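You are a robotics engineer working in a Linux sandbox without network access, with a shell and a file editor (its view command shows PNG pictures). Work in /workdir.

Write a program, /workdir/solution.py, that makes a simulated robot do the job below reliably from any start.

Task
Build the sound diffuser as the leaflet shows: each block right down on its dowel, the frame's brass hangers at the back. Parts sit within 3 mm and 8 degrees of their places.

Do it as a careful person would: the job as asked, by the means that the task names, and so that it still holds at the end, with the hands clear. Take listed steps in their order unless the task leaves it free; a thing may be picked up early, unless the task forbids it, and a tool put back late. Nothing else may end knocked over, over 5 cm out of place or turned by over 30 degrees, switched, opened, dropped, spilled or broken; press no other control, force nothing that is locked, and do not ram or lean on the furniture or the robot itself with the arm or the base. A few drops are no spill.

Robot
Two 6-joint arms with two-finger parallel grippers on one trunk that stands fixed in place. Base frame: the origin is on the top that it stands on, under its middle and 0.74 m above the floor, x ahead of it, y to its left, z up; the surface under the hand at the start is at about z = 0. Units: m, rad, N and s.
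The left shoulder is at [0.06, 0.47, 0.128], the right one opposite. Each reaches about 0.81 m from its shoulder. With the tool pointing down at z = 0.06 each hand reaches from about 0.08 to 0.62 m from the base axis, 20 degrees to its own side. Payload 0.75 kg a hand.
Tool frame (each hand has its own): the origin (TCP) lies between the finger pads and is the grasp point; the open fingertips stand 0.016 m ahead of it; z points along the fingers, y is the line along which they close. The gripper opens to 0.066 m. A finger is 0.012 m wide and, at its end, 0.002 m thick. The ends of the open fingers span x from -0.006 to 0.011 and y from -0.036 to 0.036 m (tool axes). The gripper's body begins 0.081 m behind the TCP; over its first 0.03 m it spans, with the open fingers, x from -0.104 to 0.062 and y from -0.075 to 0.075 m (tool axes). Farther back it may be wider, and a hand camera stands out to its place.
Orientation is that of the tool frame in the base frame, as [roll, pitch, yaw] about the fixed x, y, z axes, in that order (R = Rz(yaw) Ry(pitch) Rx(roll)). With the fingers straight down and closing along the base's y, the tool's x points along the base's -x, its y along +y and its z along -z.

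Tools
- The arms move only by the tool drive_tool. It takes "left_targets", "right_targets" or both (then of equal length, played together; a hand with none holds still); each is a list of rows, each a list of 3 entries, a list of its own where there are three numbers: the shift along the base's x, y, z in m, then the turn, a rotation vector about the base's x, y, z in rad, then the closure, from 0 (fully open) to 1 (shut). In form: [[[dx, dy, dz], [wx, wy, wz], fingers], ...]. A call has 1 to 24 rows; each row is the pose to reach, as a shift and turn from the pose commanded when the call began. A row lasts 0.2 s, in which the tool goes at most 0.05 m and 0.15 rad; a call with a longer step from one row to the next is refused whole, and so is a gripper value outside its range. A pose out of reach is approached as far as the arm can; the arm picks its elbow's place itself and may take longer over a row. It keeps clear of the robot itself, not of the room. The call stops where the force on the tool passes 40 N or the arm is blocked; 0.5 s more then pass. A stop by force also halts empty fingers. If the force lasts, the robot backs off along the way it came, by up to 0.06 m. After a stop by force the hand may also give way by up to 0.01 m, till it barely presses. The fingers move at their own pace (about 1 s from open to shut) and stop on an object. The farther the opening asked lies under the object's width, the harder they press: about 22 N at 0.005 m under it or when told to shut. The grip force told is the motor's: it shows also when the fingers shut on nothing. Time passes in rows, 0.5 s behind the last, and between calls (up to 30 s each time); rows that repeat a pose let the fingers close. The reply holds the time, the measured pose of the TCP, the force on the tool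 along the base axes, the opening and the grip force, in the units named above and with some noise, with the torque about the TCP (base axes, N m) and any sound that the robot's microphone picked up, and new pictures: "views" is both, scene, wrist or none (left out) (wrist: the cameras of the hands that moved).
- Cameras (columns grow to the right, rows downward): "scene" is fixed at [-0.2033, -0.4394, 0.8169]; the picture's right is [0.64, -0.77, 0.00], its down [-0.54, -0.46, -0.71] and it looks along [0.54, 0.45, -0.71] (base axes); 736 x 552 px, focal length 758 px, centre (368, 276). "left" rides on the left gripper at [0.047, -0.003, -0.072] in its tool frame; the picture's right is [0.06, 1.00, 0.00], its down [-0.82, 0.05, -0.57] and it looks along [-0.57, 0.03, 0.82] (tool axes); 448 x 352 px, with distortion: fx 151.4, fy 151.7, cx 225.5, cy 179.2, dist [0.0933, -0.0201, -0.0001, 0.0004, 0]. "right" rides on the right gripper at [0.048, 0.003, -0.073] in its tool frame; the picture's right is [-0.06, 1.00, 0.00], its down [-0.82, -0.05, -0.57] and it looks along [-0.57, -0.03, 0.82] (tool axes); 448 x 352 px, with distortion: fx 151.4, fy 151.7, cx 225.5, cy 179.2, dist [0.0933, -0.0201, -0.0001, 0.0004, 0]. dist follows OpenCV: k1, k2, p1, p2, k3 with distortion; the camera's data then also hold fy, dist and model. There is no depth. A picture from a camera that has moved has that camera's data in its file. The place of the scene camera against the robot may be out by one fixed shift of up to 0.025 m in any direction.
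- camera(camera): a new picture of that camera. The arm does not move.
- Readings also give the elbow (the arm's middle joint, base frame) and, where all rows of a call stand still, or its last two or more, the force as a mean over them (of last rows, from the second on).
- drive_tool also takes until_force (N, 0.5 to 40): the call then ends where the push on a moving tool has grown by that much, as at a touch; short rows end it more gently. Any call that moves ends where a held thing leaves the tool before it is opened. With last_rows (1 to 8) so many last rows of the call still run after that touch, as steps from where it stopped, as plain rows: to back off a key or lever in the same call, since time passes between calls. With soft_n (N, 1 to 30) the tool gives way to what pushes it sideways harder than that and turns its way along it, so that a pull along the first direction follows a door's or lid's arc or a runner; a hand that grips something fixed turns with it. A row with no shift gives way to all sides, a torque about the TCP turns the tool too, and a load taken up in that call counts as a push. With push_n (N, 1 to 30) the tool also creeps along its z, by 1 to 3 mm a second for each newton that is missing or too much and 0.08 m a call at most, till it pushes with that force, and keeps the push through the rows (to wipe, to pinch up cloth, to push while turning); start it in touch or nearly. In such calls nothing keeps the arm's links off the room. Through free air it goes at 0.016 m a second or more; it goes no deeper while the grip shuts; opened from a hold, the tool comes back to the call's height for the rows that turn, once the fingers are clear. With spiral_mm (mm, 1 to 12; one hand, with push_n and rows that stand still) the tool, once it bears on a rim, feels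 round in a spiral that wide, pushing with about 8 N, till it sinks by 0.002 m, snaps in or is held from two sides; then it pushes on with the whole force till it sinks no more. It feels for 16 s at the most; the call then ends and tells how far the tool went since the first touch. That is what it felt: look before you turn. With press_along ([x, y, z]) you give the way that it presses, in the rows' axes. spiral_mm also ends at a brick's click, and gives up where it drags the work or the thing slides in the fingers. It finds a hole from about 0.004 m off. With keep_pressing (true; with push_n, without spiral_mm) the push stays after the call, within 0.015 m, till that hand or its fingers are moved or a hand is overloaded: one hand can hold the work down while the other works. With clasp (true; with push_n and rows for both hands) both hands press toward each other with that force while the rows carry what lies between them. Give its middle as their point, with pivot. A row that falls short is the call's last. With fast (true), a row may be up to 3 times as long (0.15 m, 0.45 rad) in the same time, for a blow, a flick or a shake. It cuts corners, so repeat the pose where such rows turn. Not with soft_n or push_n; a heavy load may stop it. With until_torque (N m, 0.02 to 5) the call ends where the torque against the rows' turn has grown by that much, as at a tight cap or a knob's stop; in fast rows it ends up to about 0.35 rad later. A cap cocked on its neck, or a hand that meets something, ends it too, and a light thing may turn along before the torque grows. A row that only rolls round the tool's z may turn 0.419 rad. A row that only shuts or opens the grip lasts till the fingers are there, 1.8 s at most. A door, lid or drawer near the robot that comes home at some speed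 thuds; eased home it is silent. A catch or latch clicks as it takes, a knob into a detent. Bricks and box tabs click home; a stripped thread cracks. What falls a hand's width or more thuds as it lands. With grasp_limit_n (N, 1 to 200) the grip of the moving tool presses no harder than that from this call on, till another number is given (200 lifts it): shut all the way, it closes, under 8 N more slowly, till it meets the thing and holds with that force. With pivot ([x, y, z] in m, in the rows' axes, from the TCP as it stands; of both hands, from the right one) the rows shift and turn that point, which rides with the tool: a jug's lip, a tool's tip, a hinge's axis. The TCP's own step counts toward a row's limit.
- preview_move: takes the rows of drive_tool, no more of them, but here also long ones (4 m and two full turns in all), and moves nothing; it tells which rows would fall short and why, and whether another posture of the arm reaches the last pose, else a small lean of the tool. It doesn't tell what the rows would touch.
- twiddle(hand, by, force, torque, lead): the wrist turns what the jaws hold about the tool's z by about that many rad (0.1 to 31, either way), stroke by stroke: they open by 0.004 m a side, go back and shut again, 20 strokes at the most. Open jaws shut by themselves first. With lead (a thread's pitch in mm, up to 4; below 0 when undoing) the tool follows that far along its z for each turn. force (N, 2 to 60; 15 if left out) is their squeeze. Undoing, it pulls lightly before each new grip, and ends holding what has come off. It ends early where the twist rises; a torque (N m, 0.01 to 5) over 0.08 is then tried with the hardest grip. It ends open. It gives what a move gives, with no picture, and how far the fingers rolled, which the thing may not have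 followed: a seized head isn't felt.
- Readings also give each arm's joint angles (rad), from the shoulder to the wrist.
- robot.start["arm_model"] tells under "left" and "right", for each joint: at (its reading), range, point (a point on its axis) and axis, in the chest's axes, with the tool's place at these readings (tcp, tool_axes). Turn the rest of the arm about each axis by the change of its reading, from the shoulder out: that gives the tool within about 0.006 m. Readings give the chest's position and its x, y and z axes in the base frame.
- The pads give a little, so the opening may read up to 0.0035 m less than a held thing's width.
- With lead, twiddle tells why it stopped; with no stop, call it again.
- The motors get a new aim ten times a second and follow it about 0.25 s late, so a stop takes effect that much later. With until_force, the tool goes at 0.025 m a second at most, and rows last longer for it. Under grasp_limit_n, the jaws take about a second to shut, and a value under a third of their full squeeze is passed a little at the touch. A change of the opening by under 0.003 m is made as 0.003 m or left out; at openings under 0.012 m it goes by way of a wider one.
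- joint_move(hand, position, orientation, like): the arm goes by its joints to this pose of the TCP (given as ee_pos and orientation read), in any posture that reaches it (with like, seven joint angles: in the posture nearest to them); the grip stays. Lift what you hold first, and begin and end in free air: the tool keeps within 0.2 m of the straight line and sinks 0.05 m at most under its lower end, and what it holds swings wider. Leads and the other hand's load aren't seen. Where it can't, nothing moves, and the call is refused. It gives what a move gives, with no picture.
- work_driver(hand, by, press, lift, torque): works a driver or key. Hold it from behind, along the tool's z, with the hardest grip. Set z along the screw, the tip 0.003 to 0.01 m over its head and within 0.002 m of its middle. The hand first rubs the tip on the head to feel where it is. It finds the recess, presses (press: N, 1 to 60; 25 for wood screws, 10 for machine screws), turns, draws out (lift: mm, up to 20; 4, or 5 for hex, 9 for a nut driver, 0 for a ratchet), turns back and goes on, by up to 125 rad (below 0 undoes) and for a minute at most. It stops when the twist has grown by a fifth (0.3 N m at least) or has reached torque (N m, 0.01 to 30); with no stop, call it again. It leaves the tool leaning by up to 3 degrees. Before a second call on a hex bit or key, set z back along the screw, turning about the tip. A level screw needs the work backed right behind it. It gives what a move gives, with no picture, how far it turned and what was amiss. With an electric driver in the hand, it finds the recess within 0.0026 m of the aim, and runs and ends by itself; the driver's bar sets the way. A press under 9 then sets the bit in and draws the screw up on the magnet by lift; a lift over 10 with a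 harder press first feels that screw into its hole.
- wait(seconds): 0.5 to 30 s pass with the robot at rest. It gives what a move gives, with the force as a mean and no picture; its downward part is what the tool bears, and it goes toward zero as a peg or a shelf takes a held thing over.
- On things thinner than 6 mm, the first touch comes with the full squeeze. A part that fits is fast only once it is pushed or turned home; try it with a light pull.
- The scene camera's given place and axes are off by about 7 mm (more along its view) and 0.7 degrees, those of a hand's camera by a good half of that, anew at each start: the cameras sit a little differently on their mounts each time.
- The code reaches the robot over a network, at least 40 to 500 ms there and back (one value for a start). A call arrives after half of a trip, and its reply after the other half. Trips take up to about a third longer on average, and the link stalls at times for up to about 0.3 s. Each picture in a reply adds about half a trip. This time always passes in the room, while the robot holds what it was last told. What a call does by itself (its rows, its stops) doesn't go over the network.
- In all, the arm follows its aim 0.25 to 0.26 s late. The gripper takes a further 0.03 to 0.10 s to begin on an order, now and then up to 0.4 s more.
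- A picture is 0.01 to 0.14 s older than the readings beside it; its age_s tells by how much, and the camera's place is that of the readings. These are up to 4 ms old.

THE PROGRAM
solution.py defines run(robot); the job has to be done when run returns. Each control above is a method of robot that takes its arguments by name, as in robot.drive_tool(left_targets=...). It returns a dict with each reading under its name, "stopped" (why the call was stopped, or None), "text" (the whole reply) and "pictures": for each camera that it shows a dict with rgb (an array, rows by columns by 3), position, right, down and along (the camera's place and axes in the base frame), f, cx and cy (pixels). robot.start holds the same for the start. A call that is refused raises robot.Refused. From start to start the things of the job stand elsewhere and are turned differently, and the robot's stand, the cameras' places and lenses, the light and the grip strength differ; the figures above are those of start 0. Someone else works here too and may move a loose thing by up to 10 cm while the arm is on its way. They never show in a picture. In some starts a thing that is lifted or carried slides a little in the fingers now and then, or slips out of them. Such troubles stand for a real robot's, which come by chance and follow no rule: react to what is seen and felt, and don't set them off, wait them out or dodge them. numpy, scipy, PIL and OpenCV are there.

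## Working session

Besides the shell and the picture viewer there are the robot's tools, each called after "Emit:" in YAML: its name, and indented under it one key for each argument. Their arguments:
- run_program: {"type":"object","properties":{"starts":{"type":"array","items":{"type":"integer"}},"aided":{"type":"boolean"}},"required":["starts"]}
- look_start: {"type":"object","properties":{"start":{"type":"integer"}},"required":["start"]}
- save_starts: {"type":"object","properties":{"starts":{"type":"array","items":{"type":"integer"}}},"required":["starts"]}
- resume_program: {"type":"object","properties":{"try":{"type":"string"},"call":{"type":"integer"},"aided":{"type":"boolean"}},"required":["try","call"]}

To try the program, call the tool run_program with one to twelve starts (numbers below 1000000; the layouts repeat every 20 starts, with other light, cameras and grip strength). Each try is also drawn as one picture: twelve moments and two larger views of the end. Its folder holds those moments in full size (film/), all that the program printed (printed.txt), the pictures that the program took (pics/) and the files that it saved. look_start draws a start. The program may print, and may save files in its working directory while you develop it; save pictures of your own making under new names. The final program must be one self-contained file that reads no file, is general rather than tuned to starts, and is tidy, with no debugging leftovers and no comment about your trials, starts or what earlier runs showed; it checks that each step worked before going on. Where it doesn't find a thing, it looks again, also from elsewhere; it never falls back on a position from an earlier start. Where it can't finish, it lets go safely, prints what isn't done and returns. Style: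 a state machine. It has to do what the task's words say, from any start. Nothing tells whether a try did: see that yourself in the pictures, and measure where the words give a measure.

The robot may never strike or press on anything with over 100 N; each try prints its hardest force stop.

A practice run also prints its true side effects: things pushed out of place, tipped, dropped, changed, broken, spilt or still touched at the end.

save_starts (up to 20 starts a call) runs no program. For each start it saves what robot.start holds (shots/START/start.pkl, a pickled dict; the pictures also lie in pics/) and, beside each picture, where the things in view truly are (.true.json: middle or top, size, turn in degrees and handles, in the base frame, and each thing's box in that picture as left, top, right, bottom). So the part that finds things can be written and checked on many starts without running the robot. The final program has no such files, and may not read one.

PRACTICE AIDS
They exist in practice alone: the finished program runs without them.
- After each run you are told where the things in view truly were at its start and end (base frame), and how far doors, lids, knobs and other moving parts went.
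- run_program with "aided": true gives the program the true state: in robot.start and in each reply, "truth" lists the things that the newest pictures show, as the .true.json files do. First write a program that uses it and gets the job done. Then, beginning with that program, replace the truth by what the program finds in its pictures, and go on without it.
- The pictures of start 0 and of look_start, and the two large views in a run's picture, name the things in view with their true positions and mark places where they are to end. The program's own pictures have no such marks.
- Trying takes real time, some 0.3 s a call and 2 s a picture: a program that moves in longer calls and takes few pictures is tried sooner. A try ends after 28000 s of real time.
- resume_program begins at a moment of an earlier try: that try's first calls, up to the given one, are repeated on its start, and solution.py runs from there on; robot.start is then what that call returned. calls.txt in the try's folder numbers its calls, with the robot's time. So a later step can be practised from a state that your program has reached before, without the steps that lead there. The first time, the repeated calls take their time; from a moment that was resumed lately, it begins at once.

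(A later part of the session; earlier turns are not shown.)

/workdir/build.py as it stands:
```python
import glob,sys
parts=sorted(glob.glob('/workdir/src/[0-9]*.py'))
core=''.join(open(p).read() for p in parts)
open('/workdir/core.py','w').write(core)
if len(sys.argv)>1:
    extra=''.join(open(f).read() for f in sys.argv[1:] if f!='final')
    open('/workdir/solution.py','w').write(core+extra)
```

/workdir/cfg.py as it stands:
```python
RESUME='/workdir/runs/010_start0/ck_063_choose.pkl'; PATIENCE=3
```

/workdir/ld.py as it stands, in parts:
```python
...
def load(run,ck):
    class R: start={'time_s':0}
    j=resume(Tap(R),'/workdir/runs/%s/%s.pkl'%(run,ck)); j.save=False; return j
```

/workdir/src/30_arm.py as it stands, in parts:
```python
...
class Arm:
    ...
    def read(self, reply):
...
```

```bash
cd /workdir; cat dev.py; cat brief.py; cat ins.py; cat rp.py; cat ld.py
```

```text
# ================================================================ development only
import pickle, time, os, sys, traceback, copy
np.set_printoptions(suppress=True, linewidth=200, precision=2)
LOGF = open('log.txt', 'w')
def note(*a): print(*a, file=LOGF, flush=True)
def mm(g): return '[%s|%s]' % (' '.join('%.1f' % x for x in g[:3] * 1e3), ' '.join('%.1f' % x for x in g[3:] / DEG))
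def draw(pic, found, sc=2, text=''):
    im = cv2.resize(np.clip(255 * (pic.rgb[:, :, ::-1] / 255) ** .75, 0, 255).astype(np.uint8), None, fx=sc, fy=sc, interpolation=cv2.INTER_CUBIC)
    for e in found:
        ok = (e.strengths * (abs(e.offsets) < 1)).max(1) > .25
        for u, o in zip(e.pixels, ok): cv2.circle(im, tuple(int(round((a + .5) * sc - .5)) for a in u), 1, (0, 255, 0) if o else (0, 0, 255), -1)
        u = e.pixels.mean(0) * sc; cv2.putText(im, '%d' % (100 * e.match()), (int(u[0]) - 10, int(u[1])), 0, .45, (255, 255, 255), 1)
    cv2.putText(im, text, (im.shape[1] - 60, im.shape[0] - 8), 0, .6, (0, 255, 255), 1)
    return im
def dump_state(job):
    import io
    def enc(o, memo):
        if isinstance(o, (Thing, Arm, Model, Ground)):
            if id(o) in memo: return memo[id(o)]
            r = memo[id(o)] = {'__cls__': type(o).__name__}
            r.update({k: enc(v, memo) for k, v in vars(o).items() if k not in ('edges', 'dowel')}); return r
        if isinstance(o, list): return [enc(x, memo) for x in o]
        if isinstance(o, dict): return {k: enc(v, memo) for k, v in o.items()}
        return o
    return enc({k: v for k, v in vars(job).items() if k not in ('robot', 'picture', 'limit')}, {})
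def load_state(job, data):
    def dec(o, memo):
        if isinstance(o, dict) and '__cls__' in o:
            if id(o) in memo: return memo[id(o)]
            c = globals()[o['__cls__']]
            r = memo[id(o)] = Block(o['kind']) if c is Block else c() if c in (Frame, Ground) else c.__new__(c)
            vars(r).update({k: dec(v, memo) for k, v in o.items() if k != '__cls__' and (k != 'boxes' or c is Fixture)}); return r
        if isinstance(o, list): return [dec(x, memo) for x in o]
        if isinstance(o, dict): return {k: dec(v, memo) for k, v in o.items()}
        return o
    vars(job).update(dec(data, {}))
class Tap:
    def __init__(s, robot, replay=(), base=0):
        s.robot, s.calls, s.replay, s.base = robot, [], list(replay), base
        s.start = s.replay.pop(0) if s.replay else robot.start
        s.last = s.start; s.Refused = getattr(robot, 'Refused', KeyError)
    def __getattr__(s, name):
        def call(**k):
            r = s.replay.pop(0)[2] if s.replay else getattr(s.robot, name)(**k)
            s.calls.append((name, k, r)); s.last = r
            return r
        return call
class Dev(Job):
    limit = 99
    save = True
    def n(s): return len(s.robot.calls) + s.robot.base
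    def take_in(s, reply):
        super().take_in(reply)
        if s.stopped: note('   STOPPED', s.n(), s.stopped)
        t = reply.get('text', '')
        if 'sound' in t or 'heard' in t: note('   SOUND', s.n(), [l for l in t.split('\n') if 'sound' in l or 'heard' in l])
    def follow(s, paths, *a, **k):
        try: super().follow(paths, *a, **k)
        finally:
            if paths:
                arm, end = s.arm, paths[-1][-1]
                note('   %d t%.0f %s at %s err %s F %s op %.1f%s' % (s.n(), s.robot.last['time_s'], arm.name[0], (arm.pose[:3, 3] * 1e3).round().astype(int), mm(gap(arm.pose, arm.true_chain(end)[0])), arm.force, arm.opening * 1e3, '' if k.get('free', True) else ' C'))
    def watch(s):
        arm = s.arm; cam = arm.camera; b = s.load; before = b.local if b else None; fr = s.frame.pose
        f = super().watch()
        g = gap(arm.camera, cam)
        lab = lambda t: 'g' if t is arm else 'F' if t is s.frame else ('*' if t is s.block else '') + ('SMLX' if t.parent is s.frame else 'smlx')[t.kind]
        note('   %d WATCH cam %s fr %s %s %s' % (s.n(), mm(g), (gap(s.frame.pose, fr)[:2] * 1e3).round(1), '%.0f' % (100 * (s.frame.match or 0)), ' '.join('%s%d' % (lab(e.thing), 100 * e.match()) for e in f)), 'held ' + mm(gap(b.local, before)) if b else '')
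        if s.save: cv2.imwrite('o_%03d.jpg' % s.n(), draw(s.picture, f, 2, str(s.n())), [1, 80])
        return f
    def misfit(s, *a):
        g = super().misfit(*a); note('      misfit', mm(g), 'aim', np.round(np.array(a) * 1e3, 1)); return g
    def truth(s):
        T = s.robot.last.get('truth') or []
        fr = [t for t in T if 'frame' in t['name']]
        if not fr or s.block is None or s.block.local is None: return
        off = carry(s.frame.pose, np.array([0, .0129, 0])) - fr[0]['centre']; off[2] = 0
        c = [t for t in T if t['name'] == NAMES[s.block.kind] + ' block']
        if c:
            t = min(c, key=lambda t: length(s.block.middle - off - t['centre']))
            note('   truth', t['centre'], 'yaw', t['yaw'], 'tilt', t['tilt'], 'est-true', ((s.block.middle - off - t['centre']) * 1e3).round(1), 'frame', fr[0]['centre'], fr[0]['yaw'])
def traced(name):
    def state(s):
        note('== %s call %d t %.0f real %.0f cpu %.0f' % (name, s.n(), s.robot.last['time_s'], time.time() - T0, time.process_time()))
        if s.save and name in ('choose', 'recover', 'search', 'bring'): pickle.dump((name, dump_state(s)), open('ck_%03d_%s.pkl' % (s.n(), name), 'wb'))
        if name == 'choose' and len(s.frame.seated) >= s.limit: return s.finish
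        try:
            nxt = getattr(Job, name)(s)
        except Setback as e:
            note('   SETBACK', name, e); raise
        if name == 'choose' and nxt.__name__ == 'approach':
            note('   plan', s.arm.name, NAMES[s.block.kind], (s.block.place * 1e3).round(), '->', s.cell or (s.spot[:3, 3] * 1e3).round(), 'lean %.0f' % ((np.pi - tilt_of(s.held)) / DEG), 'tip %.1f' % (1e3 * (s.block.length - carry(inverse(s.held), np.array([.01, 0, .0175]))[2])))
        elif name in ('survey', 'search'):
            note('   lost', len(s.model.lost), 'frame', s.frame.place * 1e3, yaw_of(s.frame.pose) / DEG, 'fixtures', [f.place * 1e3 for f in s.model.fixtures[3:]])
        elif name in ('grasp', 'press', 'release'): s.truth()
        if name == 'press':
            note('   HOME', s.arm.name[0], s.block.kind, s.cell, 'tool-axes', (s.arm.pose[:3, :3].T @ gap(s.block.pose, s.goal())[:3] * 1e3).round(1), mm(gap(s.block.pose, s.goal())))
        if name == 'release' and s.cell:
            g = gap(s.block.pose, s.cell_pose(s.cell)); g[3:] = np.r_[np.cross(UP, s.block.pose[:3, 2])[:2], wrapped(yaw_of(s.block.pose) - yaw_of(s.frame.pose), np.pi / 2)]
            note('   SEATED', s.cell, mm(g))
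        return nxt
    state.__name__ = name
    setattr(Dev, name, state)
for name in 'survey search choose approach grasp bring insert press set_down release recover inspect turn_frame finish'.split():
    if hasattr(Job, name): traced(name)
T0 = time.time()
RESUME = None
LIMIT = 99
def resume(tap, path):
    name, data = pickle.load(open(path, 'rb'))
    job = Dev.__new__(Dev); job.robot = tap; job.picture = None; load_state(job, data)
    tap.base = int(os.path.basename(path).split('_')[1])
    def once():
        del job.survey
        return getattr(job, name)
    job.survey = once
    return job
def run(robot):
    tap = Tap(robot); job = resume(tap, RESUME) if RESUME else Dev(tap); job.limit = LIMIT
    try:
        job.run()
    except Exception:
        note(traceback.format_exc()); print(traceback.format_exc()[-600:])
    finally:
        pickle.dump([tap.start] + tap.calls, open('calls.pkl', 'wb'))
        print('seated', len(job.frame.seated), 'calls', len(tap.calls))
import sys,re
for d in sys.argv[1:]:
    print(d); t=open(d+'/log.txt').read()
    for part in t.split('== choose ')[1:]:
        L=part.split('\n'); o=L[0].split(' real')[0].replace('call ','c').replace(' t ',' t')
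        for l in L[1:]:
            if l.startswith('   plan'): o+=' '+re.sub(r'\s+',' ',l[8:]).replace('right','R').replace('left','L').replace('extra long','X').replace('medium','M').replace('long','L').replace('short','S')
            if 'SETBACK' in l or 'STOPPED' in l or 'SOUND' in l or 'Error' in l: o+=' !!'+l.strip()[:90]
            if 'SEATED' in l: o+=' '+l[l.index('['):]
        Fs=[max(abs(float(x)) for x in re.search(r' F \[([^\]]*)\]',l).group(1).split()) for l in L if ' F [' in l]
        ms=[int(x) for l in L if 'WATCH' in l for x in re.findall(r'\*[smlxSMLX](\d+)',l)]
        print(' ',o,'n',len(Fs),'Fmax',max(Fs or [0]),'min*',min(ms or [0]))
    print(' ',[l for l in t.split('\n') if l.startswith('==')][-1])
import sys,re
t=open(sys.argv[1]+'/log.txt').read().split('\n'); a,b=int(sys.argv[2]),int(sys.argv[3]); on=False; o=''
for l in t:
    m=re.match(r'\s+(\d+) t',l)
    if m: on=a<=int(m.group(1))<=b
    if not on: continue
    if m: o+='\n'+m.group(1)+' '+l[l.index('err'):].replace('  ',' ').replace(' op 37.4','')
    elif 'misfit' in l: o+=' mis '+l.split('misfit ')[1].replace(' aim []','')
    elif 'WATCH' in l: o+=' W'+l.split('cam ')[1].split('|')[0]+']'+(' h'+l.split('held ')[1] if 'held' in l else '')
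    elif l.startswith('==') or 'SETB' in l: o+='\n'+l[:30]
print(o)
# offline replay: rp.py RUN [checkpoint]  (logs and overlays go to v/)
import sys,pickle,os,glob
os.chdir('/workdir/v')
exec(open('/workdir/core.py').read()+open('/workdir/dev.py').read())
d='/workdir/runs/'+sys.argv[1]
calls=pickle.load(open(d+'/calls.pkl','rb'))
if len(sys.argv)>2:
    n=int(sys.argv[2].split('_')[1]); first=int(sorted(glob.glob(d+'/ck_*'))[0].split('ck_')[1].split('_')[0]) if 'arm_model' not in calls[0] else 0
    k=n-first; last=int(sys.argv[3])-first if len(sys.argv)>3 else 10**6
    tap=Tap(None,[calls[k][2] if k else calls[0]]+calls[k+1:last+1]); job=resume(tap,d+'/'+sys.argv[2]+'.pkl')
else:
    tap=Tap(None,calls); job=Dev(tap)
try: job.run()
except AttributeError as e: print('end',e) if 'NoneType' in str(e) and 'drive_tool' in str(e) else traceback.print_exc()
import sys,pickle,os,glob
os.chdir('/workdir/v')
exec(open('/workdir/core.py').read()+open('/workdir/dev.py').read())
def load(run,ck):
    class R: start={'time_s':0}
    j=resume(Tap(R),'/workdir/runs/%s/%s.pkl'%(run,ck)); j.save=False; return j
```

```bash
cd /workdir; echo "PATIENCE=3" > cfg.py; python3 build.py dev.py cfg.py; python3 -c "import solution" ; rm -f log.txt
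```

```text
(no output)
```

Emit:
run_program:
  starts: [1,3,6]
  aided: true

```text
start 1: the program ran to its end; ended at 710 s after 343 calls; force stops 0; side effects: none; picture: runs/014_start1/film.png
truly, at the start (base frame, m): diffuser frame middle [0.313, 0.093, 0.016], turned -88.0 degrees; extra long block middle [0.391, 0.449, 0.057], turned -86.0 degrees; extra long block middle [0.416, -0.098, 0.057], turned 78.0 degrees; extra long block middle [0.393, 0.38, 0.057], turned -85.0 degrees; long block middle [0.402, -0.17, 0.044], turned -95.0 degrees; long block middle [0.395, 0.308, 0.044], turned -92.0 degrees; extra long block middle [0.401, -0.238, 0.057], turned -92.0 degrees; medium block middle [0.32, 0.444, 0.032], turned -90.0 degrees; long block middle [0.331, -0.1, 0.044], turned -93.0 degrees; long block middle [0.322, 0.373, 0.044], turned -93.0 degrees; medium block middle [0.329, -0.172, 0.032], turned -95.0 degrees; medium block middle [0.327, 0.304, 0.032], turned -83.0 degrees; medium block middle [0.33, -0.24, 0.032], turned -87.0 degrees; medium block middle [0.248, 0.439, 0.032], turned -91.0 degrees; short block middle [0.261, -0.1, 0.019], turned -91.0 degrees; short block middle [0.251, 0.371, 0.019], turned -83.0 degrees
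truly, at the end (base frame, m): diffuser frame middle [0.313, 0.093, 0.016], turned -88.0 degrees; extra long block middle [0.337, 0.191, 0.068], turned -178.0 degrees; extra long block middle [0.3, 0.112, 0.068], turned 91.0 degrees; extra long block middle [0.26, 0.15, 0.068], turned -89.0 degrees; long block middle [0.262, 0.072, 0.055], turned -88.0 degrees; long block middle [0.339, 0.113, 0.055], turned -88.0 degrees; extra long block middle [0.341, 0.035, 0.068], turned 1.0 degrees; medium block middle [0.338, 0.152, 0.043], turned -87.0 degrees; long block middle [0.303, -0.005, 0.055], turned -178.0 degrees; long block middle [0.299, 0.151, 0.055], turned -89.0 degrees; medium block middle [0.342, -0.005, 0.043], turned 2.0 degrees; medium block middle [0.301, 0.072, 0.043], turned -179.0 degrees; medium block middle [0.263, 0.032, 0.043], turned 2.0 degrees; medium block middle [0.259, 0.19, 0.043], turned -89.0 degrees; short block middle [0.302, 0.034, 0.03], turned 2.0 degrees; short block middle [0.34, 0.074, 0.03], turned 2.0 degrees
Setback: the left arm was stopped: stopped in row 5 (left hand): the held thing left the tool; the commanded pose is now the measured one
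seated 18 calls 343

start 3: the program ran to its end; ended at 747 s after 325 calls; force stops 0; side effects: dif block is still touched; picture: runs/014_start3/film.png
truly, at the start (base frame, m): diffuser frame middle [0.327, 0.118, 0.016], turned -82.0 degrees; extra long block middle [0.402, 0.461, 0.057], turned -89.0 degrees; extra long block middle [0.4, -0.105, 0.057], turned -98.0 degrees; extra long block middle [0.401, 0.392, 0.057], turned -87.0 degrees; long block middle [0.399, -0.175, 0.044], turned -98.0 degrees; long block middle [0.399, 0.32, 0.044], turned -95.0 degrees; extra long block middle [0.41, -0.252, 0.057], turned 167.0 degrees; medium block middle [0.331, 0.46, 0.032], turned -93.0 degrees; long block middle [0.332, -0.101, 0.044], turned -95.0 degrees; long block middle [0.33, 0.389, 0.044], turned -96.0 degrees; medium block middle [0.326, -0.173, 0.032], turned -98.0 degrees; medium block middle [0.331, 0.319, 0.032], turned -86.0 degrees; medium block middle [0.324, -0.242, 0.032], turned -90.0 degrees; medium block middle [0.258, 0.458, 0.032], turned -94.0 degrees; short block middle [0.262, -0.098, 0.019], turned -94.0 degrees; short block middle [0.259, -0.168, 0.019], turned -98.0 degrees
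truly, at the end (base frame, m): diffuser frame middle [0.327, 0.118, 0.016], turned -82.0 degrees; extra long block middle [0.266, 0.169, 0.068], turned -82.0 degrees; extra long block middle [0.361, 0.064, 0.068], turned -172.0 degrees; extra long block middle [0.339, 0.219, 0.068], turned -171.0 degrees; long block middle [0.278, 0.091, 0.055], turned 9.0 degrees; long block middle [0.35, 0.141, 0.055], turned -82.0 degrees; extra long block middle [0.264, -0.416, 0.211], turned -180.0 degrees; medium block middle [0.317, 0.097, 0.043], turned 98.0 degrees; long block middle [0.328, 0.019, 0.055], turned -81.0 degrees; long block middle [0.305, 0.174, 0.055], turned -82.0 degrees; medium block middle [0.284, 0.052, 0.043], turned 9.0 degrees; medium block middle [0.344, 0.18, 0.043], turned -172.0 degrees; medium block middle [0.367, 0.025, 0.043], turned 8.0 degrees; medium block middle [0.261, 0.207, 0.043], turned -82.0 degrees; short block middle [0.272, 0.13, 0.03], turned 8.0 degrees; short block middle [0.3, 0.213, 0.03], turned -172.0 degrees
Setback: the left arm was stopped: stopped in row 6 (left hand): the held thing left the tool; the commanded pose is now the measured one
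Setback: the hand has no room at the goal
Setback: the hand has no room at the goal
Setback: the hand has no room at the goal
Setback: the hand has no room at the goal
seated 17 calls 325

start 6: the program ran to its end; ended at 160 s after 43 calls; force stops 0; side effects: dif block is still touched; picture: runs/014_start6/film.png
truly, at the start (base frame, m): diffuser frame middle [0.201, 0.015, 0.016], turned -84.0 degrees; extra long block middle [0.294, 0.369, 0.057], turned 80.0 degrees; extra long block middle [0.312, -0.198, 0.057], turned 57.0 degrees; extra long block middle [0.301, 0.283, 0.057], turned -89.0 degrees; long block middle [0.302, -0.27, 0.044], turned -95.0 degrees; long block middle [0.297, 0.212, 0.044], turned -97.0 degrees; extra long block middle [0.301, -0.338, 0.057], turned -92.0 degrees; medium block middle [0.234, 0.353, 0.032], turned -95.0 degrees; long block middle [0.231, -0.199, 0.044], turned -93.0 degrees; long block middle [0.23, 0.283, 0.044], turned -98.0 degrees; medium block middle [0.229, -0.272, 0.032], turned -95.0 degrees; medium block middle [0.228, 0.213, 0.032], turned -88.0 degrees; medium block middle [0.23, -0.34, 0.032], turned -87.0 degrees; medium block middle [0.161, 0.355, 0.032], turned -96.0 degrees; short block middle [0.161, -0.2, 0.019], turned -91.0 degrees; short block middle [0.159, 0.287, 0.019], turned -88.0 degrees
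truly, at the end (base frame, m): diffuser frame middle [0.201, 0.015, 0.016], turned -84.0 degrees; extra long block middle [0.294, 0.369, 0.057], turned 80.0 degrees; extra long block middle [0.312, -0.198, 0.057], turned 57.0 degrees; extra long block middle [0.301, 0.283, 0.057], turned -89.0 degrees; long block middle [0.302, -0.27, 0.044], turned -95.0 degrees; long block middle [0.297, 0.212, 0.044], turned -97.0 degrees; extra long block middle [0.301, -0.338, 0.057], turned -92.0 degrees; medium block middle [0.234, 0.353, 0.032], turned -95.0 degrees; long block middle [0.231, -0.199, 0.044], turned -93.0 degrees; long block middle [0.23, 0.283, 0.044], turned -98.0 degrees; medium block middle [0.229, -0.272, 0.032], turned -95.0 degrees; medium block middle [0.228, 0.213, 0.032], turned -88.0 degrees; medium block middle [0.23, -0.34, 0.032], turned -87.0 degrees; medium block middle [0.161, 0.355, 0.032], turned -96.0 degrees; short block middle [0.161, -0.2, 0.019], turned -91.0 degrees; short block middle [0.159, 0.287, 0.019], turned -88.0 degrees
Setback: the block is not in the fingers as it was
Setback: the block is not in the fingers as it was
Setback: the block is not in the fingers as it was
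seated 0 calls 43
```

```bash
cd /workdir; python3 brief.py runs/014_start1 runs/014_start3 runs/014_start6
```

```text
runs/014_start1
  c19 t61 R S [ 252. -240. 6.] -> (2, 5) lean 15 tip 16.0 [-0.1 0.4 0.7|0.8 -0.0 0.1] n 11 Fmax 13.4 min* 83
  c32 t85 R S [ 255. -100. 5.] -> (1, 4) lean 15 tip 19.5 [0.2 0.8 -0.0|0.6 0.0 0.5] n 16 Fmax 11.1 min* 81
  c50 t121 R S [ 255. -170. 5.] -> (0, 3) lean 22 tip 16.0 [0.3 0.9 0.1|0.6 -0.3 0.2] n 11 Fmax 10.3 min* 79
  c63 t148 L S [246. 371. 3.] -> (1, 0) lean 15 tip 16.0 [-0.0 -0.6 -0.3|-0.2 -0.4 0.1] n 11 Fmax 15.0 min* 69
  c76 t176 L S [251. 302. 4.] -> (2, 2) lean 15 tip 19.5 [0.4 -0.4 0.2|-0.2 -0.7 0.1] n 9 Fmax 12.9 min* 88
  c87 t199 L M [243. 440. 3.] -> (2, 0) lean 15 tip 27.0 !!STOPPED 93 stopped in row 5 (left hand): the held thing left the tool; the commanded pose  !!SETBACK bring the left arm was stopped: stopped in row 5 (left hand): the held thing left  n 8 Fmax 4.0 min* 91
  c97 t221 L M [232. 403. 4.] -> (2, 0) lean 15 tip 27.0 [0.9 -0.1 0.1|-0.3 -0.5 -0.5] n 12 Fmax 17.2 min* 90
  c111 t247 L M [317. 444. 4.] -> (0, 1) lean 15 tip 27.0 [0.3 0.4 -0.1|0.1 -0.3 -0.0] n 11 Fmax 7.3 min* 92
  c124 t274 L M [323. 304. 4.] -> (1, 3) lean 15 tip 16.0 [0.2 -0.4 -0.2|0.1 -0.1 -0.2] n 11 Fmax 9.1 min* 70
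  c137 t301 R M [ 323. -172. 4.] -> (0, 5) lean 15 tip 27.0 [0.0 0.4 0.7|0.5 -0.0 -0.3] n 13 Fmax 6.0 min* 86
  c152 t333 R M [ 324. -241. 4.] -> (2, 4) lean 15 tip 16.0 [0.3 0.8 0.5|1.0 -0.4 -0.0] n 14 Fmax 9.9 min* 89
  c168 t365 R L [ 325. -100. 4.] -> (1, 5) lean 15 tip 27.0 [0.9 0.4 0.3|0.0 -0.6 0.4] n 16 Fmax 12.3 min* 90
  c186 t398 R L [ 396. -171. 4.] -> (2, 3) lean 15 tip 16.0 [0.1 0.9 0.6|0.8 -0.2 0.2] n 16 Fmax 10.8 min* 94
  c204 t432 L L [318. 373. 3.] -> (1, 1) lean 15 tip 27.0 [0.8 -0.0 -0.2|0.0 -0.2 0.3] n 21 Fmax 14.8 min* 83
  c227 t474 L L [391. 308. 4.] -> (0, 2) lean 0 tip 27.0 [0.1 0.4 0.1|0.4 0.1 0.2] n 16 Fmax 11.4 min* 71
  c245 t509 L X [387. 449. 4.] -> (0, 0) lean 15 tip 27.0 [0.5 0.1 0.2|0.2 0.0 0.2] n 21 Fmax 13.6 min* 83
  c268 t555 L X [389. 379. 4.] -> (2, 1) lean 15 tip 27.0 [0.4 0.2 0.2|-0.0 -0.1 -0.3] n 16 Fmax 14.0 min* 89
  c286 t590 R X [ 395. -240. 4.] -> (0, 4) lean 30 tip 27.0 [0.0 1.3 0.2|0.4 -0.1 0.1] n 20 Fmax 6.3 min* 89
  c308 t632 R X [411. -99. 4.] -> [110. 0. 0.] lean 15 tip 27.0 n 9 Fmax 6.7 min* 95
  c319 t656 L X [110. 0. -0.] -> (1, 2) lean 15 tip 19.5 [-0.0 0.5 0.3|0.2 0.0 -0.4] n 21 Fmax 11.3 min* 66
  c342 t706 n 1 Fmax 2.5 min* 0
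  == finish call 342 t 706 real 976 cpu 75
runs/014_start3
  c21 t76 R S [ 251. -242. 6.] -> (2, 5) lean 15 tip 16.0 [0.0 0.2 0.9|0.7 0.0 0.3] n 16 Fmax 13.2 min* 84
  c39 t110 R S [ 258. -173. 5.] -> (1, 4) lean 22 tip 19.5 [0.0 0.7 0.1|0.6 0.6 0.4] n 11 Fmax 9.9 min* 76
  c52 t140 R S [ 262. -103. 5.] -> (2, 2) lean 30 tip 16.0 [-0.5 0.4 0.3|0.9 0.4 0.3] n 10 Fmax 9.1 min* 75
  c64 t166 L S [265. 385. 4.] -> (1, 0) lean 15 tip 16.0 [0.3 -0.4 -0.1|-0.2 -0.4 -0.2] n 10 Fmax 12.2 min* 67
  c76 t194 L S [265. 315. 4.] -> (0, 3) lean 15 tip 19.5 [0.9 -0.1 0.6|0.5 -0.6 0.4] n 11 Fmax 12.8 min* 84
  c90 t225 L M [265. 454. 3.] -> (2, 0) lean 15 tip 27.0 [0.0 -0.2 0.2|-0.4 0.7 -1.5] n 11 Fmax 11.4 min* 85
  c104 t254 L M [336. 314. 3.] -> (0, 1) lean 15 tip 27.0 [0.5 0.2 0.5|0.1 -0.3 -0.0] n 11 Fmax 7.4 min* 36
  c117 t283 L M [338. 454. 4.] -> (1, 3) lean 15 tip 16.0 !!STOPPED 123 stopped in row 6 (left hand): the held thing left the tool; the commanded pose !!SETBACK bring the left arm was stopped: stopped in row 6 (left hand): the held thing left  n 8 Fmax 4.1 min* 91
  c127 t308 L M [331. 448. 4.] -> (1, 3) lean 15 tip 16.0 [0.4 -0.1 -0.1|0.0 -0.1 0.0] n 11 Fmax 8.5 min* 66
  c141 t341 R M [ 323. -248. 4.] -> (0, 5) lean 15 tip 27.0 [-0.1 0.6 0.4|0.7 -0.0 -0.4] n 12 Fmax 10.4 min* 89
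  c155 t373 R M [ 326. -179. 4.] -> (2, 4) lean 22 tip 16.0 [0.6 0.6 0.7|0.7 -0.3 0.1] n 13 Fmax 10.5 min* 91
  c170 t406 R L [ 332. -107. 4.] -> (1, 5) lean 30 tip 27.0 [0.6 0.2 -0.2|-0.1 -0.2 -0.4] n 14 Fmax 10.7 min* 87
  c186 t440 R L [ 400. -181. 4.] -> (2, 3) lean 30 tip 16.0 [0.3 1.0 0.6|0.6 -0.1 0.8] n 15 Fmax 8.9 min* 86
  c203 t476 L L [336. 384. 3.] -> (1, 1) lean 15 tip 27.0 [1.0 -0.2 -0.4|-0.1 -0.7 -0.6] n 15 Fmax 14.3 min* 84
  c220 t511 L L [405. 314. 3.] -> (0, 2) lean 0 tip 27.0 [0.5 0.1 -0.3|0.2 -0.6 0.1] n 17 Fmax 12.1 min* 66
  c239 t550 L X [407. 386. 3.] -> (0, 0) lean 15 tip 27.0 [0.6 -0.2 0.3|0.1 -0.1 0.3] n 15 Fmax 13.2 min* 81
  c256 t587 L X [409. 455. 3.] -> (2, 1) lean 15 tip 27.0 [0.6 0.2 0.2|-0.1 -0.4 -0.0] n 23 Fmax 13.3 min* 92
  c281 t635 R X [ 401. -112. 4.] -> [110. 0. 0.] lean 15 tip 27.0 n 10 Fmax 5.5 min* 92
  c293 t668 R X [110. 0. -0.] -> (0, 4) lean 30 tip 27.0 !!SETBACK bring the hand has no room at the goal [-0.1 1.5 -0.1|0.6 0.2 0.2] n 20 Fmax 10.5 min* 83
  c316 t720 R X [ 410. -259. 3.] -> [110. 0. 0.] lean 15 tip 27.0 !!SETBACK bring the hand has no room at the goal !!SETBACK bring the hand has no room at the goal !!SETBACK bring the hand has no room at the goal n 8 Fmax 6.5 min* 89
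  == finish call 324 t 742 real 997 cpu 91
runs/014_start6
  c28 t108 L S [154. 214. 4.] -> (1, 0) lean 15 tip 19.5 !!SETBACK bring the block is not in the fingers as it was !!SETBACK bring the block is not in the fingers as it was !!SETBACK bring the block is not in the fingers as it was n 14 Fmax 8.1 min* 53
  == finish call 42 t 156 real 168 cpu 32
```

```bash
cd /workdir; sed -n '/== choose call 28/,$p' runs/014_start6/log.txt | cut -c1-230; ls runs/014_start6
```

```text
== choose call 28 t 108 real 108 cpu 22
   plan left short [154. 214.   4.] -> (1, 0) lean 15 tip 19.5
== approach call 28 t 108 real 108 cpu 23
   29 t112 l at [155 215  89] err [0.2 0.5 0.2|-0.0 -0.0 0.0] F [ 1.5 -2.7 -0.2] op 57.1
   29 WATCH cam [-0.7 1.5 0.1|-0.0 0.0 0.1] fr [-0.2 -0.1] 80 F79 x96 m97 l95 *s100 s98 l97 m98 g90 
== grasp call 29 t 112 real 112 cpu 23
   30 t114 l at [154 214  64] err [0.0 -0.3 -0.5|0.0 0.0 0.0] F [-0.5 -1.   2.1] op 57.1
   31 t116 l at [154 214  35] err [0.3 -0.1 0.7|0.0 -0.2 0.3] F [-0.6 -0.7  3. ] op 57.1
   31 WATCH cam [0.1 0.4 0.2|0.1 0.2 -0.1] fr [-0.  0.] 0 x98 l92 *s100 s95 l100 m96 g97 F40 
   33 t119 l at [153 214  65] err [-1.0 -0.4 0.1|-0.2 0.3 -0.3] F [ 0.2  0.2 -4.3] op 37.2
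   33 WATCH cam [-0.3 0.0 -0.0|0.0 -0.1 -0.1] fr [-0. -0.] 77 F76 x100 m98 l98 *s100 s98 m92 held [0.1 -0.2 -0.7|0.4 1.3 0.1]
   truth [0.159, 0.287, 0.019] yaw -88.0 tilt 0 est-true [ -2.2 -69.9  31. ] frame [0.201, 0.015, 0.016] -84.0
== bring call 33 t 119 real 119 cpu 24
   34 t124 l at [174 107  85] err [0.3 1.1 0.9|0.3 0.0 0.1] F [-1.3  3.8 -0.3] op 37.2
   34 WATCH cam [0.6 -0.2 -1.0|-0.0 0.3 0.1] fr [ 0.2 -0.8] 75 F74 *s53 x88 x69 s97 l85 s100 l98 s94 held [-0.2 0.2 0.3|-0.2 -0.5 -0.0]
   SETBACK bring the block is not in the fingers as it was
== recover call 34 t 124 real 125 cpu 24
   35 t126 l at [175 107 172] err [0.3 -0.3 2.2|-0.1 -0.0 -0.3] F [-0.4 -1.7 -2.3] op 37.2 C
   36 t130 l at [195  29 249] err [0.9 -0.8 -0.9|-0.3 0.0 -0.1] F [-2.1  5.5 -4. ] op 37.2
   37 t134 l at [134   9 250] err [0.2 -0.7 -0.1|0.3 -0.2 -0.0] F [-1.3  7.3 -4.2] op 37.2
   37 WATCH cam [0.1 -0.7 0.4|0.2 0.1 -0.1] fr [-0.4  0.2] 87 F87 m97 *s89 m99 s94 l87 m82 s91 l100 m98 s100 m100 s100 held [0.1 -0.1 0.0|0.0 0.4 -0.2]
== bring call 37 t 134 real 140 cpu 28
   38 t140 l at [174 106  87] err [0.7 -0.9 2.2|-0.2 0.0 0.0] F [ 1.3 -4.8 -0.7] op 37.2
   38 WATCH cam [1.0 0.2 -0.4|0.0 0.3 0.1] fr [ 0.7 -0.5] 73 F72 *s56 x92 x65 s99 l89 s100 l95 s92 held [-0.2 0.1 0.2|-0.1 -0.1 0.2]
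   SETBACK bring the block is not in the fingers as it was
== recover call 38 t 140 real 147 cpu 28
   39 t142 l at [175 106 172] err [-0.1 -0.9 1.7|-0.2 0.2 0.0] F [ 1.1 -0.2 -2.4] op 37.2 C
   40 t146 l at [194  29 250] err [0.7 -0.1 -0.1|-0.2 -0.1 -0.2] F [-1.2  7.4 -4.2] op 37.2
   41 t150 l at [134  10 251] err [-0.3 0.1 0.5|0.3 -0.2 0.1] F [-0.8  8.1 -4. ] op 37.2
   41 WATCH cam [-0.3 -0.5 -0.4|0.1 -0.2 -0.1] fr [ 0.7 -0.2] 87 F86 m97 *s89 m95 s89 l77 m83 s93 l95 m97 s99 m100 s100 held [0.1 -0.0 -0.0|-0.0 0.2 -0.2]
== bring call 41 t 150 real 161 cpu 31
   42 t156 l at [173 108  85] err [-0.1 0.2 0.1|-0.1 0.0 -0.1] F [ 1.3 -5.8 -1. ] op 37.2
   42 WATCH cam [0.6 -0.3 -0.2|0.0 0.2 0.1] fr [ 0.6 -0.9] 76 F75 *s56 x94 x69 s98 l94 s96 l96 s92 held [-0.2 0.1 0.0|-0.1 -0.3 0.2]
   SETBACK bring the block is not in the fingers as it was
== finish call 42 t 156 real 168 cpu 32
   43 t160 l at [269 420 249] err [-0.5 -0.3 -0.8|-0.1 -0.2 0.4] F [ 0.3  0.  -3.3] op 37.2
calls.pkl
calls.txt
ck_013_search.pkl
ck_028_choose.pkl
ck_033_bring.pkl
ck_034_recover.pkl
ck_037_bring.pkl
ck_038_recover.pkl
ck_041_bring.pkl
film
film.png
log.txt
o_001.jpg
o_002.jpg
o_003.jpg
o_004.jpg
o_005.jpg
o_006.jpg
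o_007.jpg
o_008.jpg
o_010.jpg
o_011.jpg
o_012.jpg
o_013.jpg
o_015.jpg
o_016.jpg
o_018.jpg
o_020.jpg
o_022.jpg
o_024.jpg
o_026.jpg
o_028.jpg
o_029.jpg
o_031.jpg
o_033.jpg
o_034.jpg
o_037.jpg
o_038.jpg
o_041.jpg
o_042.jpg
pics
printed.txt
solution.py
```

```bash
cd /workdir; sed -n '/== choose call 281/,$p' runs/014_start3/log.txt | grep -v misfit | cut -c1-150
```

```text
== choose call 281 t 635 real 819 cpu 72
   282 t644 l at [271 419 250] err [1.2 -0.6 0.0|0.3 -0.2 0.1] F [2.2 0.5 1.1] op 44.5
   plan right extra long [ 401. -112.    4.] -> [110.   0.   0.] lean 15 tip 27.0
== approach call 282 t 644 real 829 cpu 78
   283 t648 r at [ 403 -112  156] err [1.2 -1.3 -0.4|0.2 0.1 0.0] F [-3.7 -4.2 -0.7] op 60.4
   283 WATCH cam [0.5 -0.6 0.8|-0.1 -0.1 -0.1] fr [-0.3 -1.1] 92 F89 X97 L93 S83 L100 *x96 M88 g92 
== grasp call 283 t 648 real 833 cpu 78
   284 t649 r at [ 402 -110  131] err [0.2 -0.0 -0.2|0.1 0.1 0.3] F [0.5 0.4 1.8] op 60.4
   285 t651 r at [ 401 -110  101] err [0.1 0.1 -0.3|0.0 0.1 0.3] F [-0.7  0.2  0.6] op 60.4
   285 WATCH cam [0.1 -0.4 -0.0|0.0 0.1 -0.0] fr [-0.1 -0. ] 90 F70 X91 L94 S84 L100 *x97 M93 g94 
   287 t654 r at [ 401 -110  128] err [-0.5 -0.1 -1.9|-0.1 0.2 -0.3] F [ 0.4  1.6 -4.1] op 37.1
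   287 WATCH cam [0.1 0.0 -0.4|-0.0 -0.1 -0.0] fr [ 0. -0.] 88 F82 X93 L94 S75 *x92 held [-0.3 -0.2 -0.3|-0.1 0.4 -0.0]
   truth [0.4, -0.106, 0.084] yaw -98.0 tilt 0 est-true [-2.5  0.7  0.1] frame [0.327, 0.118, 0.016] -82.0
== bring call 287 t 654 real 841 cpu 78
   288 t659 r at [108  -2 121] err [-1.7 -2.2 -0.0|0.2 -0.1 -0.1] F [ 0.  -0.2  1.2] op 37.1
   288 WATCH cam [0.2 -0.0 1.0|-0.0 0.0 -0.0] fr [-0.2  0. ] 90 F89 *x96 M79 S100 held [-0.1 0.0 -0.0|-0.0 -0.0 0.1]
== set_down call 288 t 659 real 849 cpu 79
   289 t661 r at [108  -1 104] err [-1.6 -0.5 -0.2|0.3 -0.0 0.1] F [0.3 0.2 0.8] op 37.1
   289 WATCH cam [0.2 -0.0 -0.1|-0.0 0.1 -0.0] fr [-0.3  0.4] 93 F90 *x97 M87 S100 held [0.1 -0.0 -0.1|0.0 -0.0 0.1]
   290 t663 r at [110   0 103] err [-0.5 -0.2 -0.9|-0.1 0.2 -0.3] F [ 0.7 -4.  -1.1] op 37.1
   291 t665 r at [110   0  96] err [0.4 0.6 2.8|0.0 -0.0 -0.4] F [-0.9 -1.3  5.5] op 37.1 C
== release call 291 t 665 real 856 cpu 79
   293 t668 r at [112   1 142] err [1.2 0.5 1.2|0.0 -0.2 -0.4] F [ 0.   1.  -2.3] op 45.1
   293 WATCH cam [0.0 0.0 0.4|0.0 0.1 0.1] fr [ 0.2 -0.1] 88 F84 S91 *x97 L81 M85 S100 g98 
   truth [0.107, 0.002, 0.053] yaw -89.0 tilt 0 est-true [ 0.1  3.5 -1. ] frame [0.327, 0.118, 0.016] -82.0
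== choose call 293 t 668 real 859 cpu 79
   plan right extra long [110.   0.  -0.] -> (0, 4) lean 30 tip 27.0
== approach call 293 t 668 real 859 cpu 80
   294 t674 r at [112   0 152] err [0.9 -0.5 0.1|-0.4 0.1 -0.2] F [-2.  -5.5 -0.4] op 60.1
   294 WATCH cam [1.6 -0.1 -0.5|-0.2 0.0 -0.0] fr [-0.3 -0. ] 0 *x95 g88 
== grasp call 294 t 674 real 865 cpu 81
   295 t676 r at [112   1 127] err [1.0 0.7 -1.1|-0.0 -0.0 -0.1] F [0.2 0.7 1.5] op 60.1
   296 t677 r at [111   0  99] err [0.3 -0.2 0.8|0.1 -0.1 0.1] F [0.  1.  1.7] op 60.1
   296 WATCH cam [0.2 -0.1 -0.5|-0.1 0.1 -0.0] fr [-0.1  0. ] 0 *x88 g91 
   298 t680 r at [111  -1 125] err [-0.4 0.1 -2.8|-0.4 0.3 0.2] F [ 1.   1.4 -3. ] op 37.4
   298 WATCH cam [0.0 0.0 -0.0|-0.0 0.0 0.0] fr [0. 0.] 0 *x90 held [-0.0 -0.9 -0.3|0.4 -0.0 -0.3]
   truth [0.107, 0.001, 0.08] yaw -89.0 tilt 0 est-true [-0.7  3.4 -0.4] frame [0.327, 0.118, 0.016] -82.0
== bring call 298 t 680 real 873 cpu 81
   SETBACK bring the hand has no room at the goal
== recover call 298 t 680 real 874 cpu 81
   299 t682 r at [111  -1 169] err [0.2 -0.2 -0.7|-0.0 -0.1 -0.1] F [ 0.   0.7 -3.2] op 37.4 C
   301 t689 r at [265 -36 254] err [-0.6 -0.5 3.7|0.2 -0.3 -0.0] F [2.4 5.6 0.9] op 37.4
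   301 WATCH cam [0.1 0.1 -0.1|0.0 0.0 0.0] fr [-0.   0.2] 91 F74 X92 M91 L86 X95 M100 L96 *x97 M92 S99 L95 x89 S100 M82 held [0.1 -0.0 0.1|-0.0 0.2 -
== bring call 301 t 689 real 890 cpu 83
   302 t695 r at [364  57 218] err [1.1 0.7 0.1|0.5 -0.3 -0.1] F [2.2 3.1 1. ] op 37.4
   302 WATCH cam [0.1 -0.6 0.3|-0.1 0.2 0.0] fr [-0.   0.7] 92 F83 M87 X95 S66 *x88 L94 S94 L98 M93 held [0.2 0.0 -0.2|0.1 0.0 0.2]
== insert call 302 t 695 real 900 cpu 83
   303 t697 r at [362  57 196] err [-1.2 -1.4 -1.6|0.0 0.0 0.1] F [ 6.9 10.5  1.7] op 37.4
   303 WATCH cam [0.0 -0.0 -0.5|0.0 0.1 0.0] fr [0.4 0.1] 88 F59 M88 X100 *x94 L91 M79 S79 L89 M93 held [0.1 0.0 0.0|-0.1 0.3 -0.1]
   304 t699 r at [363  56 198] err [-0.1 -1.6 1.0|-0.0 0.2 -0.1] F [-5.8 -8.1 -3.7] op 37.4
   305 t700 r at [362  58 199] err [-1.3 -0.3 1.1|0.0 0.1 -0.0] F [-1.9 -3.5 -0.7] op 37.4
   306 t702 r at [363  58 185] err [-0.1 -0.5 -0.6|-0.1 0.1 -0.1] F [6.7 9.4 2.3] op 37.4 C
   307 t704 r at [364  59 173] err [-0.4 0.4 0.5|0.0 -0.1 0.1] F [3.3 4.6 1.4] op 37.4
   307 WATCH cam [-0.0 -0.0 -0.2|0.0 -0.1 -0.0] fr [-0.1  0.1] 91 F87 M85 X97 *x83 L92 M79 S84 L92 M95 held [-0.1 -0.0 0.2|0.0 -0.3 0.1]
   308 t706 r at [365  59 160] err [0.7 -0.1 -0.6|-0.0 0.0 -0.2] F [-0.2  1.2  0.8] op 37.4 C
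   309 t708 r at [364  57 147] err [-0.5 0.6 -0.6|0.0 0.0 -0.0] F [ 6.9  8.7 -0.3] op 37.4
   309 WATCH cam [-0.1 -0.2 0.1|0.2 -0.1 0.0] fr [0.3 0.2] 95 F93 X100 M86 *x92 L93 M87 S100 L98 M95 held [0.1 -0.0 -0.3|0.1 0.3 0.1]
   310 t710 r at [364  56 135] err [-1.4 0.0 -0.5|0.1 0.2 0.0] F [-1.6 -0.4  0.8] op 37.4 C
   311 t712 r at [364  57 133] err [-0.1 -0.0 -0.5|0.0 0.2 0.0] F [0.6 0.  0.8] op 37.4
   311 WATCH cam [0.0 0.0 -0.3|-0.1 0.0 -0.0] fr [-0.2  0.1] 93 F96 X93 M81 *x91 L96 M86 L98 M95 held [0.4 0.1 -0.2|-0.1 0.3 -0.0]
   312 t714 r at [364  57 125] err [0.3 0.1 3.5|-0.0 0.0 0.0] F [ 4.8  7.  -1. ] op 37.4 C
   313 t716 r at [364  57 120] err [0.3 0.1 0.9|0.1 -0.1 -0.0] F [3.  3.3 0.3] op 37.4 C
== press call 313 t 716 real 946 cpu 84
   314 t717 r at [364  58 113] err [0.3 1.0 4.2|0.5 -0.2 -0.3] F [2.4 1.8 7.8] op 37.4 C
   314 WATCH cam [-0.0 0.0 -0.0|-0.1 0.1 -0.0] fr [ 0.3 -0. ] 86 F74 X97 M89 L100 *x94 L93 M64 L77 M94 held [0.1 0.2 -0.0|-0.2 -0.3 -0.2]
   truth [0.361, 0.063, 0.068] yaw -172.0 tilt 0 est-true [-0.2  1.3 -0.9] frame [0.327, 0.118, 0.016] -82.0
   HOME r 3 (0, 4) tool-axes [-1.5 -0.3  0.8] [0.0 1.7 0.1|0.8 -0.0 -0.1]
== release call 314 t 717 real 952 cpu 84
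   316 t720 r at [363  57 157] err [-0.3 -0.1 1.2|0.1 0.1 0.1] F [ 0.7  0.5 -2.7] op 44.5
   316 WATCH cam [0.1 -0.0 -0.1|-0.0 -0.0 0.0] fr [-0.4  0.1] 94 F97 X99 M85 L96 L100 *X97 L96 M83 S94 L83 M94 
   truth [0.361, 0.064, 0.068] yaw -172.0 tilt 0 est-true [-0.3  0.3 -1. ] frame [0.327, 0.118, 0.016] -82.0
   SEATED (0, 4) [-0.1 1.5 -0.1|0.6 0.2 0.2]
== choose call 316 t 720 real 959 cpu 84
   plan right extra long [ 410. -259.    3.] -> [110.   0.   0.] lean 15 tip 27.0
== approach call 316 t 720 real 961 cpu 87
   317 t728 r at [ 411 -259  158] err [0.9 -1.3 1.3|-0.1 -0.1 0.0] F [ 3.6  2.8 -1. ] op 59.5
   317 WATCH cam [0.4 -0.2 0.2|-0.2 -0.1 0.0] fr [ 0.1 -0. ] 0 *x89 g96 
== grasp call 317 t 728 real 971 cpu 87
   318 t730 r at [ 411 -259  132] err [1.2 -0.4 0.9|-0.0 -0.1 -0.1] F [-0.4 -0.6  2.4] op 59.5
   319 t731 r at [ 410 -259  101] err [0.2 -1.1 -0.3|-0.0 -0.2 0.0] F [0.9 0.2 1.5] op 59.5
   319 WATCH cam [-0.3 -0.5 0.1|-0.0 -0.0 0.1] fr [-0. -0.] 0 *x94 g98 
   321 t734 r at [ 411 -259  130] err [0.6 1.3 -1.0|-0.3 0.1 -0.4] F [ 1.1  0.5 -3.7] op 37.1
   321 WATCH cam [-0.0 -0.0 0.0|-0.0 -0.0 -0.0] fr [-0. -0.] 0 *x93 held [0.4 1.7 -0.6|-1.1 0.7 0.5]
   truth [0.41, -0.252, 0.085] yaw 166.0 tilt 1 est-true [-2.4 -1.7  0.4] frame [0.327, 0.118, 0.016] -82.0
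== bring call 321 t 734 real 981 cpu 88
   SETBACK bring the hand has no room at the goal
== recover call 321 t 734 real 981 cpu 88
   322 t736 r at [ 411 -258  170] err [0.3 0.0 0.2|0.0 -0.0 -0.1] F [ 1.1  0.  -3.5] op 37.1 C
   323 t739 r at [262 -39 249] err [-2.5 -0.2 -1.2|-0.2 -0.1 0.1] F [-3.  -6.3 -4.7] op 37.1
   323 WATCH cam [0.0 -0.0 -0.1|0.0 0.0 0.0] fr [-0.1  0. ] 89 F70 X93 M86 L65 X94 M93 L97 S98 L94 *x94 M88 S97 held [-0.2 -0.1 0.1|0.1 -0.1 0.1]
== bring call 323 t 739 real 991 cpu 89
   SETBACK bring the hand has no room at the goal
== recover call 323 t 739 real 991 cpu 89
   324 t742 r at [266 -37 249] err [0.1 -0.8 -0.6|-0.1 0.0 -0.2] F [-3.5 -6.5 -4.3] op 37.1
   324 WATCH cam [-0.0 0.0 0.0|-0.0 0.0 -0.0] fr [-0. -0.] 92 F77 X90 M88 L83 X93 M93 L96 M96 S100 L97 *x97 S99 L100 M88 S97 held [-0.0 -0.1 0.0|0.0 -
== bring call 324 t 742 real 997 cpu 91
   SETBACK bring the hand has no room at the goal
== finish call 324 t 742 real 997 cpu 91
   325 t747 r at [ 272 -420  252] err [1.7 -0.3 2.4|0.1 -0.2 0.0] F [3.6 0.2 1.6] op 37.1
```

```bash
cd /workdir; ls runs/014_start6/pics | head -50; python3 sheet.py v/a.png 2 1 runs/014_start6/o_034.jpg runs/014_start6/o_036.jpg runs/014_start6/o_033.jpg 2>&1 | tail -1; cat sheet.py zoom.py
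```

```text
000_left.json
000_left.png
000_right.json
000_right.png
000_scene.json
000_scene.png
001_left.json
001_left.png
002_left.json
002_left.png
004_left.json
004_left.png
005_left.json
005_left.png
007_left.json
007_left.png
008_left.json
008_left.png
010_left.json
010_left.png
011_left.json
011_left.png
015_right.json
015_right.png
016_right.json
016_right.png
018_right.json
018_right.png
019_right.json
019_right.png
022_left.json
022_left.png
024_left.json
024_left.png
027_right.json
027_right.png
030_left.json
030_left.png
033_right.json
033_right.png
036_left.json
036_left.png
039_right.json
039_right.png
042_left.json
042_left.png
043_left.json
043_left.png
046_left.json
046_left.png
AttributeError: 'NoneType' object has no attribute 'shape'
import sys,cv2,numpy as np,os
def sheet(files,out,cols=3,sc=1.0):
    ims=[]
    for f in files:
        im=cv2.imread(f) if isinstance(f,str) else f
        im=cv2.resize(im,(int(448*sc),int(352*sc)),interpolation=cv2.INTER_CUBIC if im.shape[1]<=448*sc else cv2.INTER_AREA)
        if isinstance(f,str): cv2.putText(im,os.path.basename(f)[:-4],(5,im.shape[0]-8),0,0.5,(0,255,255),1)
        ims.append(im)
    while len(ims)%cols: ims.append(ims[0]*0)
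    cv2.imwrite(out,np.vstack([np.hstack(ims[i:i+cols]) for i in range(0,len(ims),cols)]))
if __name__=='__main__':
    sheet(sys.argv[4:],sys.argv[1],int(sys.argv[2]),float(sys.argv[3]))
import sys,cv2,numpy as np
# zoom.py out cols scale x0 y0 x1 y1 files
out,cols,sc=sys.argv[1],int(sys.argv[2]),float(sys.argv[3]); x0,y0,x1,y1=map(int,sys.argv[4:8])
ims=[]
for f in sys.argv[8:]:
    im=cv2.imread(f); k=im.shape[1]/448; im=im[int(y0*k):int(y1*k),int(x0*k):int(x1*k)]
    im=cv2.resize(im,(int((x1-x0)*sc),int((y1-y0)*sc)),interpolation=cv2.INTER_CUBIC); cv2.putText(im,f.split('/')[-1],(3,14),0,.5,(0,255,255),1); ims.append(im)
while len(ims)%cols: ims.append(ims[0]*0)
cv2.imwrite(out,np.vstack([np.hstack(ims[i:i+cols]) for i in range(0,len(ims),cols)]))
```

View /workdir/runs/014_start6/o_034.jpg

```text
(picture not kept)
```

```bash
cd /workdir; cat > c1.py <<'E'
exec(open('/workdir/ld.py').read())
j=load('014_start6','ck_034_recover'); calls=pickle.load(open('/workdir/runs/014_start6/calls.pkl','rb'))
d=calls[34][2]['pictures']['left']; t=j.arms[0].table; print(t)
raw=cv2.GaussianBlur(d['rgb'].astype(np.float32),(0,0),1.5)+4
for n,(x,y) in dict(side=(216,115),side2=(240,110),top=(216,165),rim=(200,60),floor=(150,85),floor2=(240,92),table=(60,60),table_sh=(230,20)).items():
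    r=np.log(raw[y,x]/t); print(n,raw[y,x].round(),np.round([r[0]-r[1],r[2]-r[1],np.exp(r[1])],2))
E
python3 c1.py
```

```text
[201.11 180.78 149.78]
side [85. 62. 41.] [ 0.21 -0.22  0.34]
side2 [82. 59. 40.] [ 0.21 -0.21  0.33]
top [151. 130.  95.] [ 0.04 -0.13  0.72]
rim [119. 111. 102.] [-0.04  0.1   0.61]
floor [85. 80. 73.] [-0.04  0.1   0.44]
floor2 [71. 66. 60.] [-0.04  0.08  0.37]
table [250. 226. 188.] [-0.    0.    1.25]
table_sh [82. 69. 54.] [ 0.06 -0.05  0.38]
```

Emit:
look_start:
  start: 10

```text
time_s: 0.0
left_ee_pos: [0.3396, 0.0931, 0.2463]
left_orientation: [3.128, -0.009, 3.134]
left_contact_force: [-0.5, -0.3, -1.0]
left_torque: [-0.02, 0.0, 0.0]
left_opening: 0.0659
left_grasp_force: 0.1
left_joint angles: [0.932, 0.438, 0.0, 0.892, 0.0, 1.829, 0.925]
left_elbow: [0.1681, 0.324, 0.3741]
right_ee_pos: [0.3487, -0.3055, 0.2179]
right_orientation: [-3.135, -0.014, -3.14]
right_contact_force: [-0.1, 0.2, -0.2]
right_torque: [0.04, -0.01, -0.02]
right_opening: 0.0659
right_grasp_force: 0.0
right_joint angles: [0.518, -0.079, 0.0, 1.696, 0.002, 1.539, 0.515]
right_elbow: [0.091, -0.452, 0.4319]
chest position: [0.0001, 0.0001, 0.128]
chest axes: [[1.0, 0.0, 0.0], [0.0, 1.0, 0.0], [0.0, 0.0, 1.0]]
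pictures: runs/015_start10/pics/000_scene.png, runs/015_start10/pics/000_right.png, runs/015_start10/pics/000_left.png
```

View /workdir/runs/015_start10/pics/000_scene.png

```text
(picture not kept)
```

View /workdir/runs/015_start10/pics/000_left.png

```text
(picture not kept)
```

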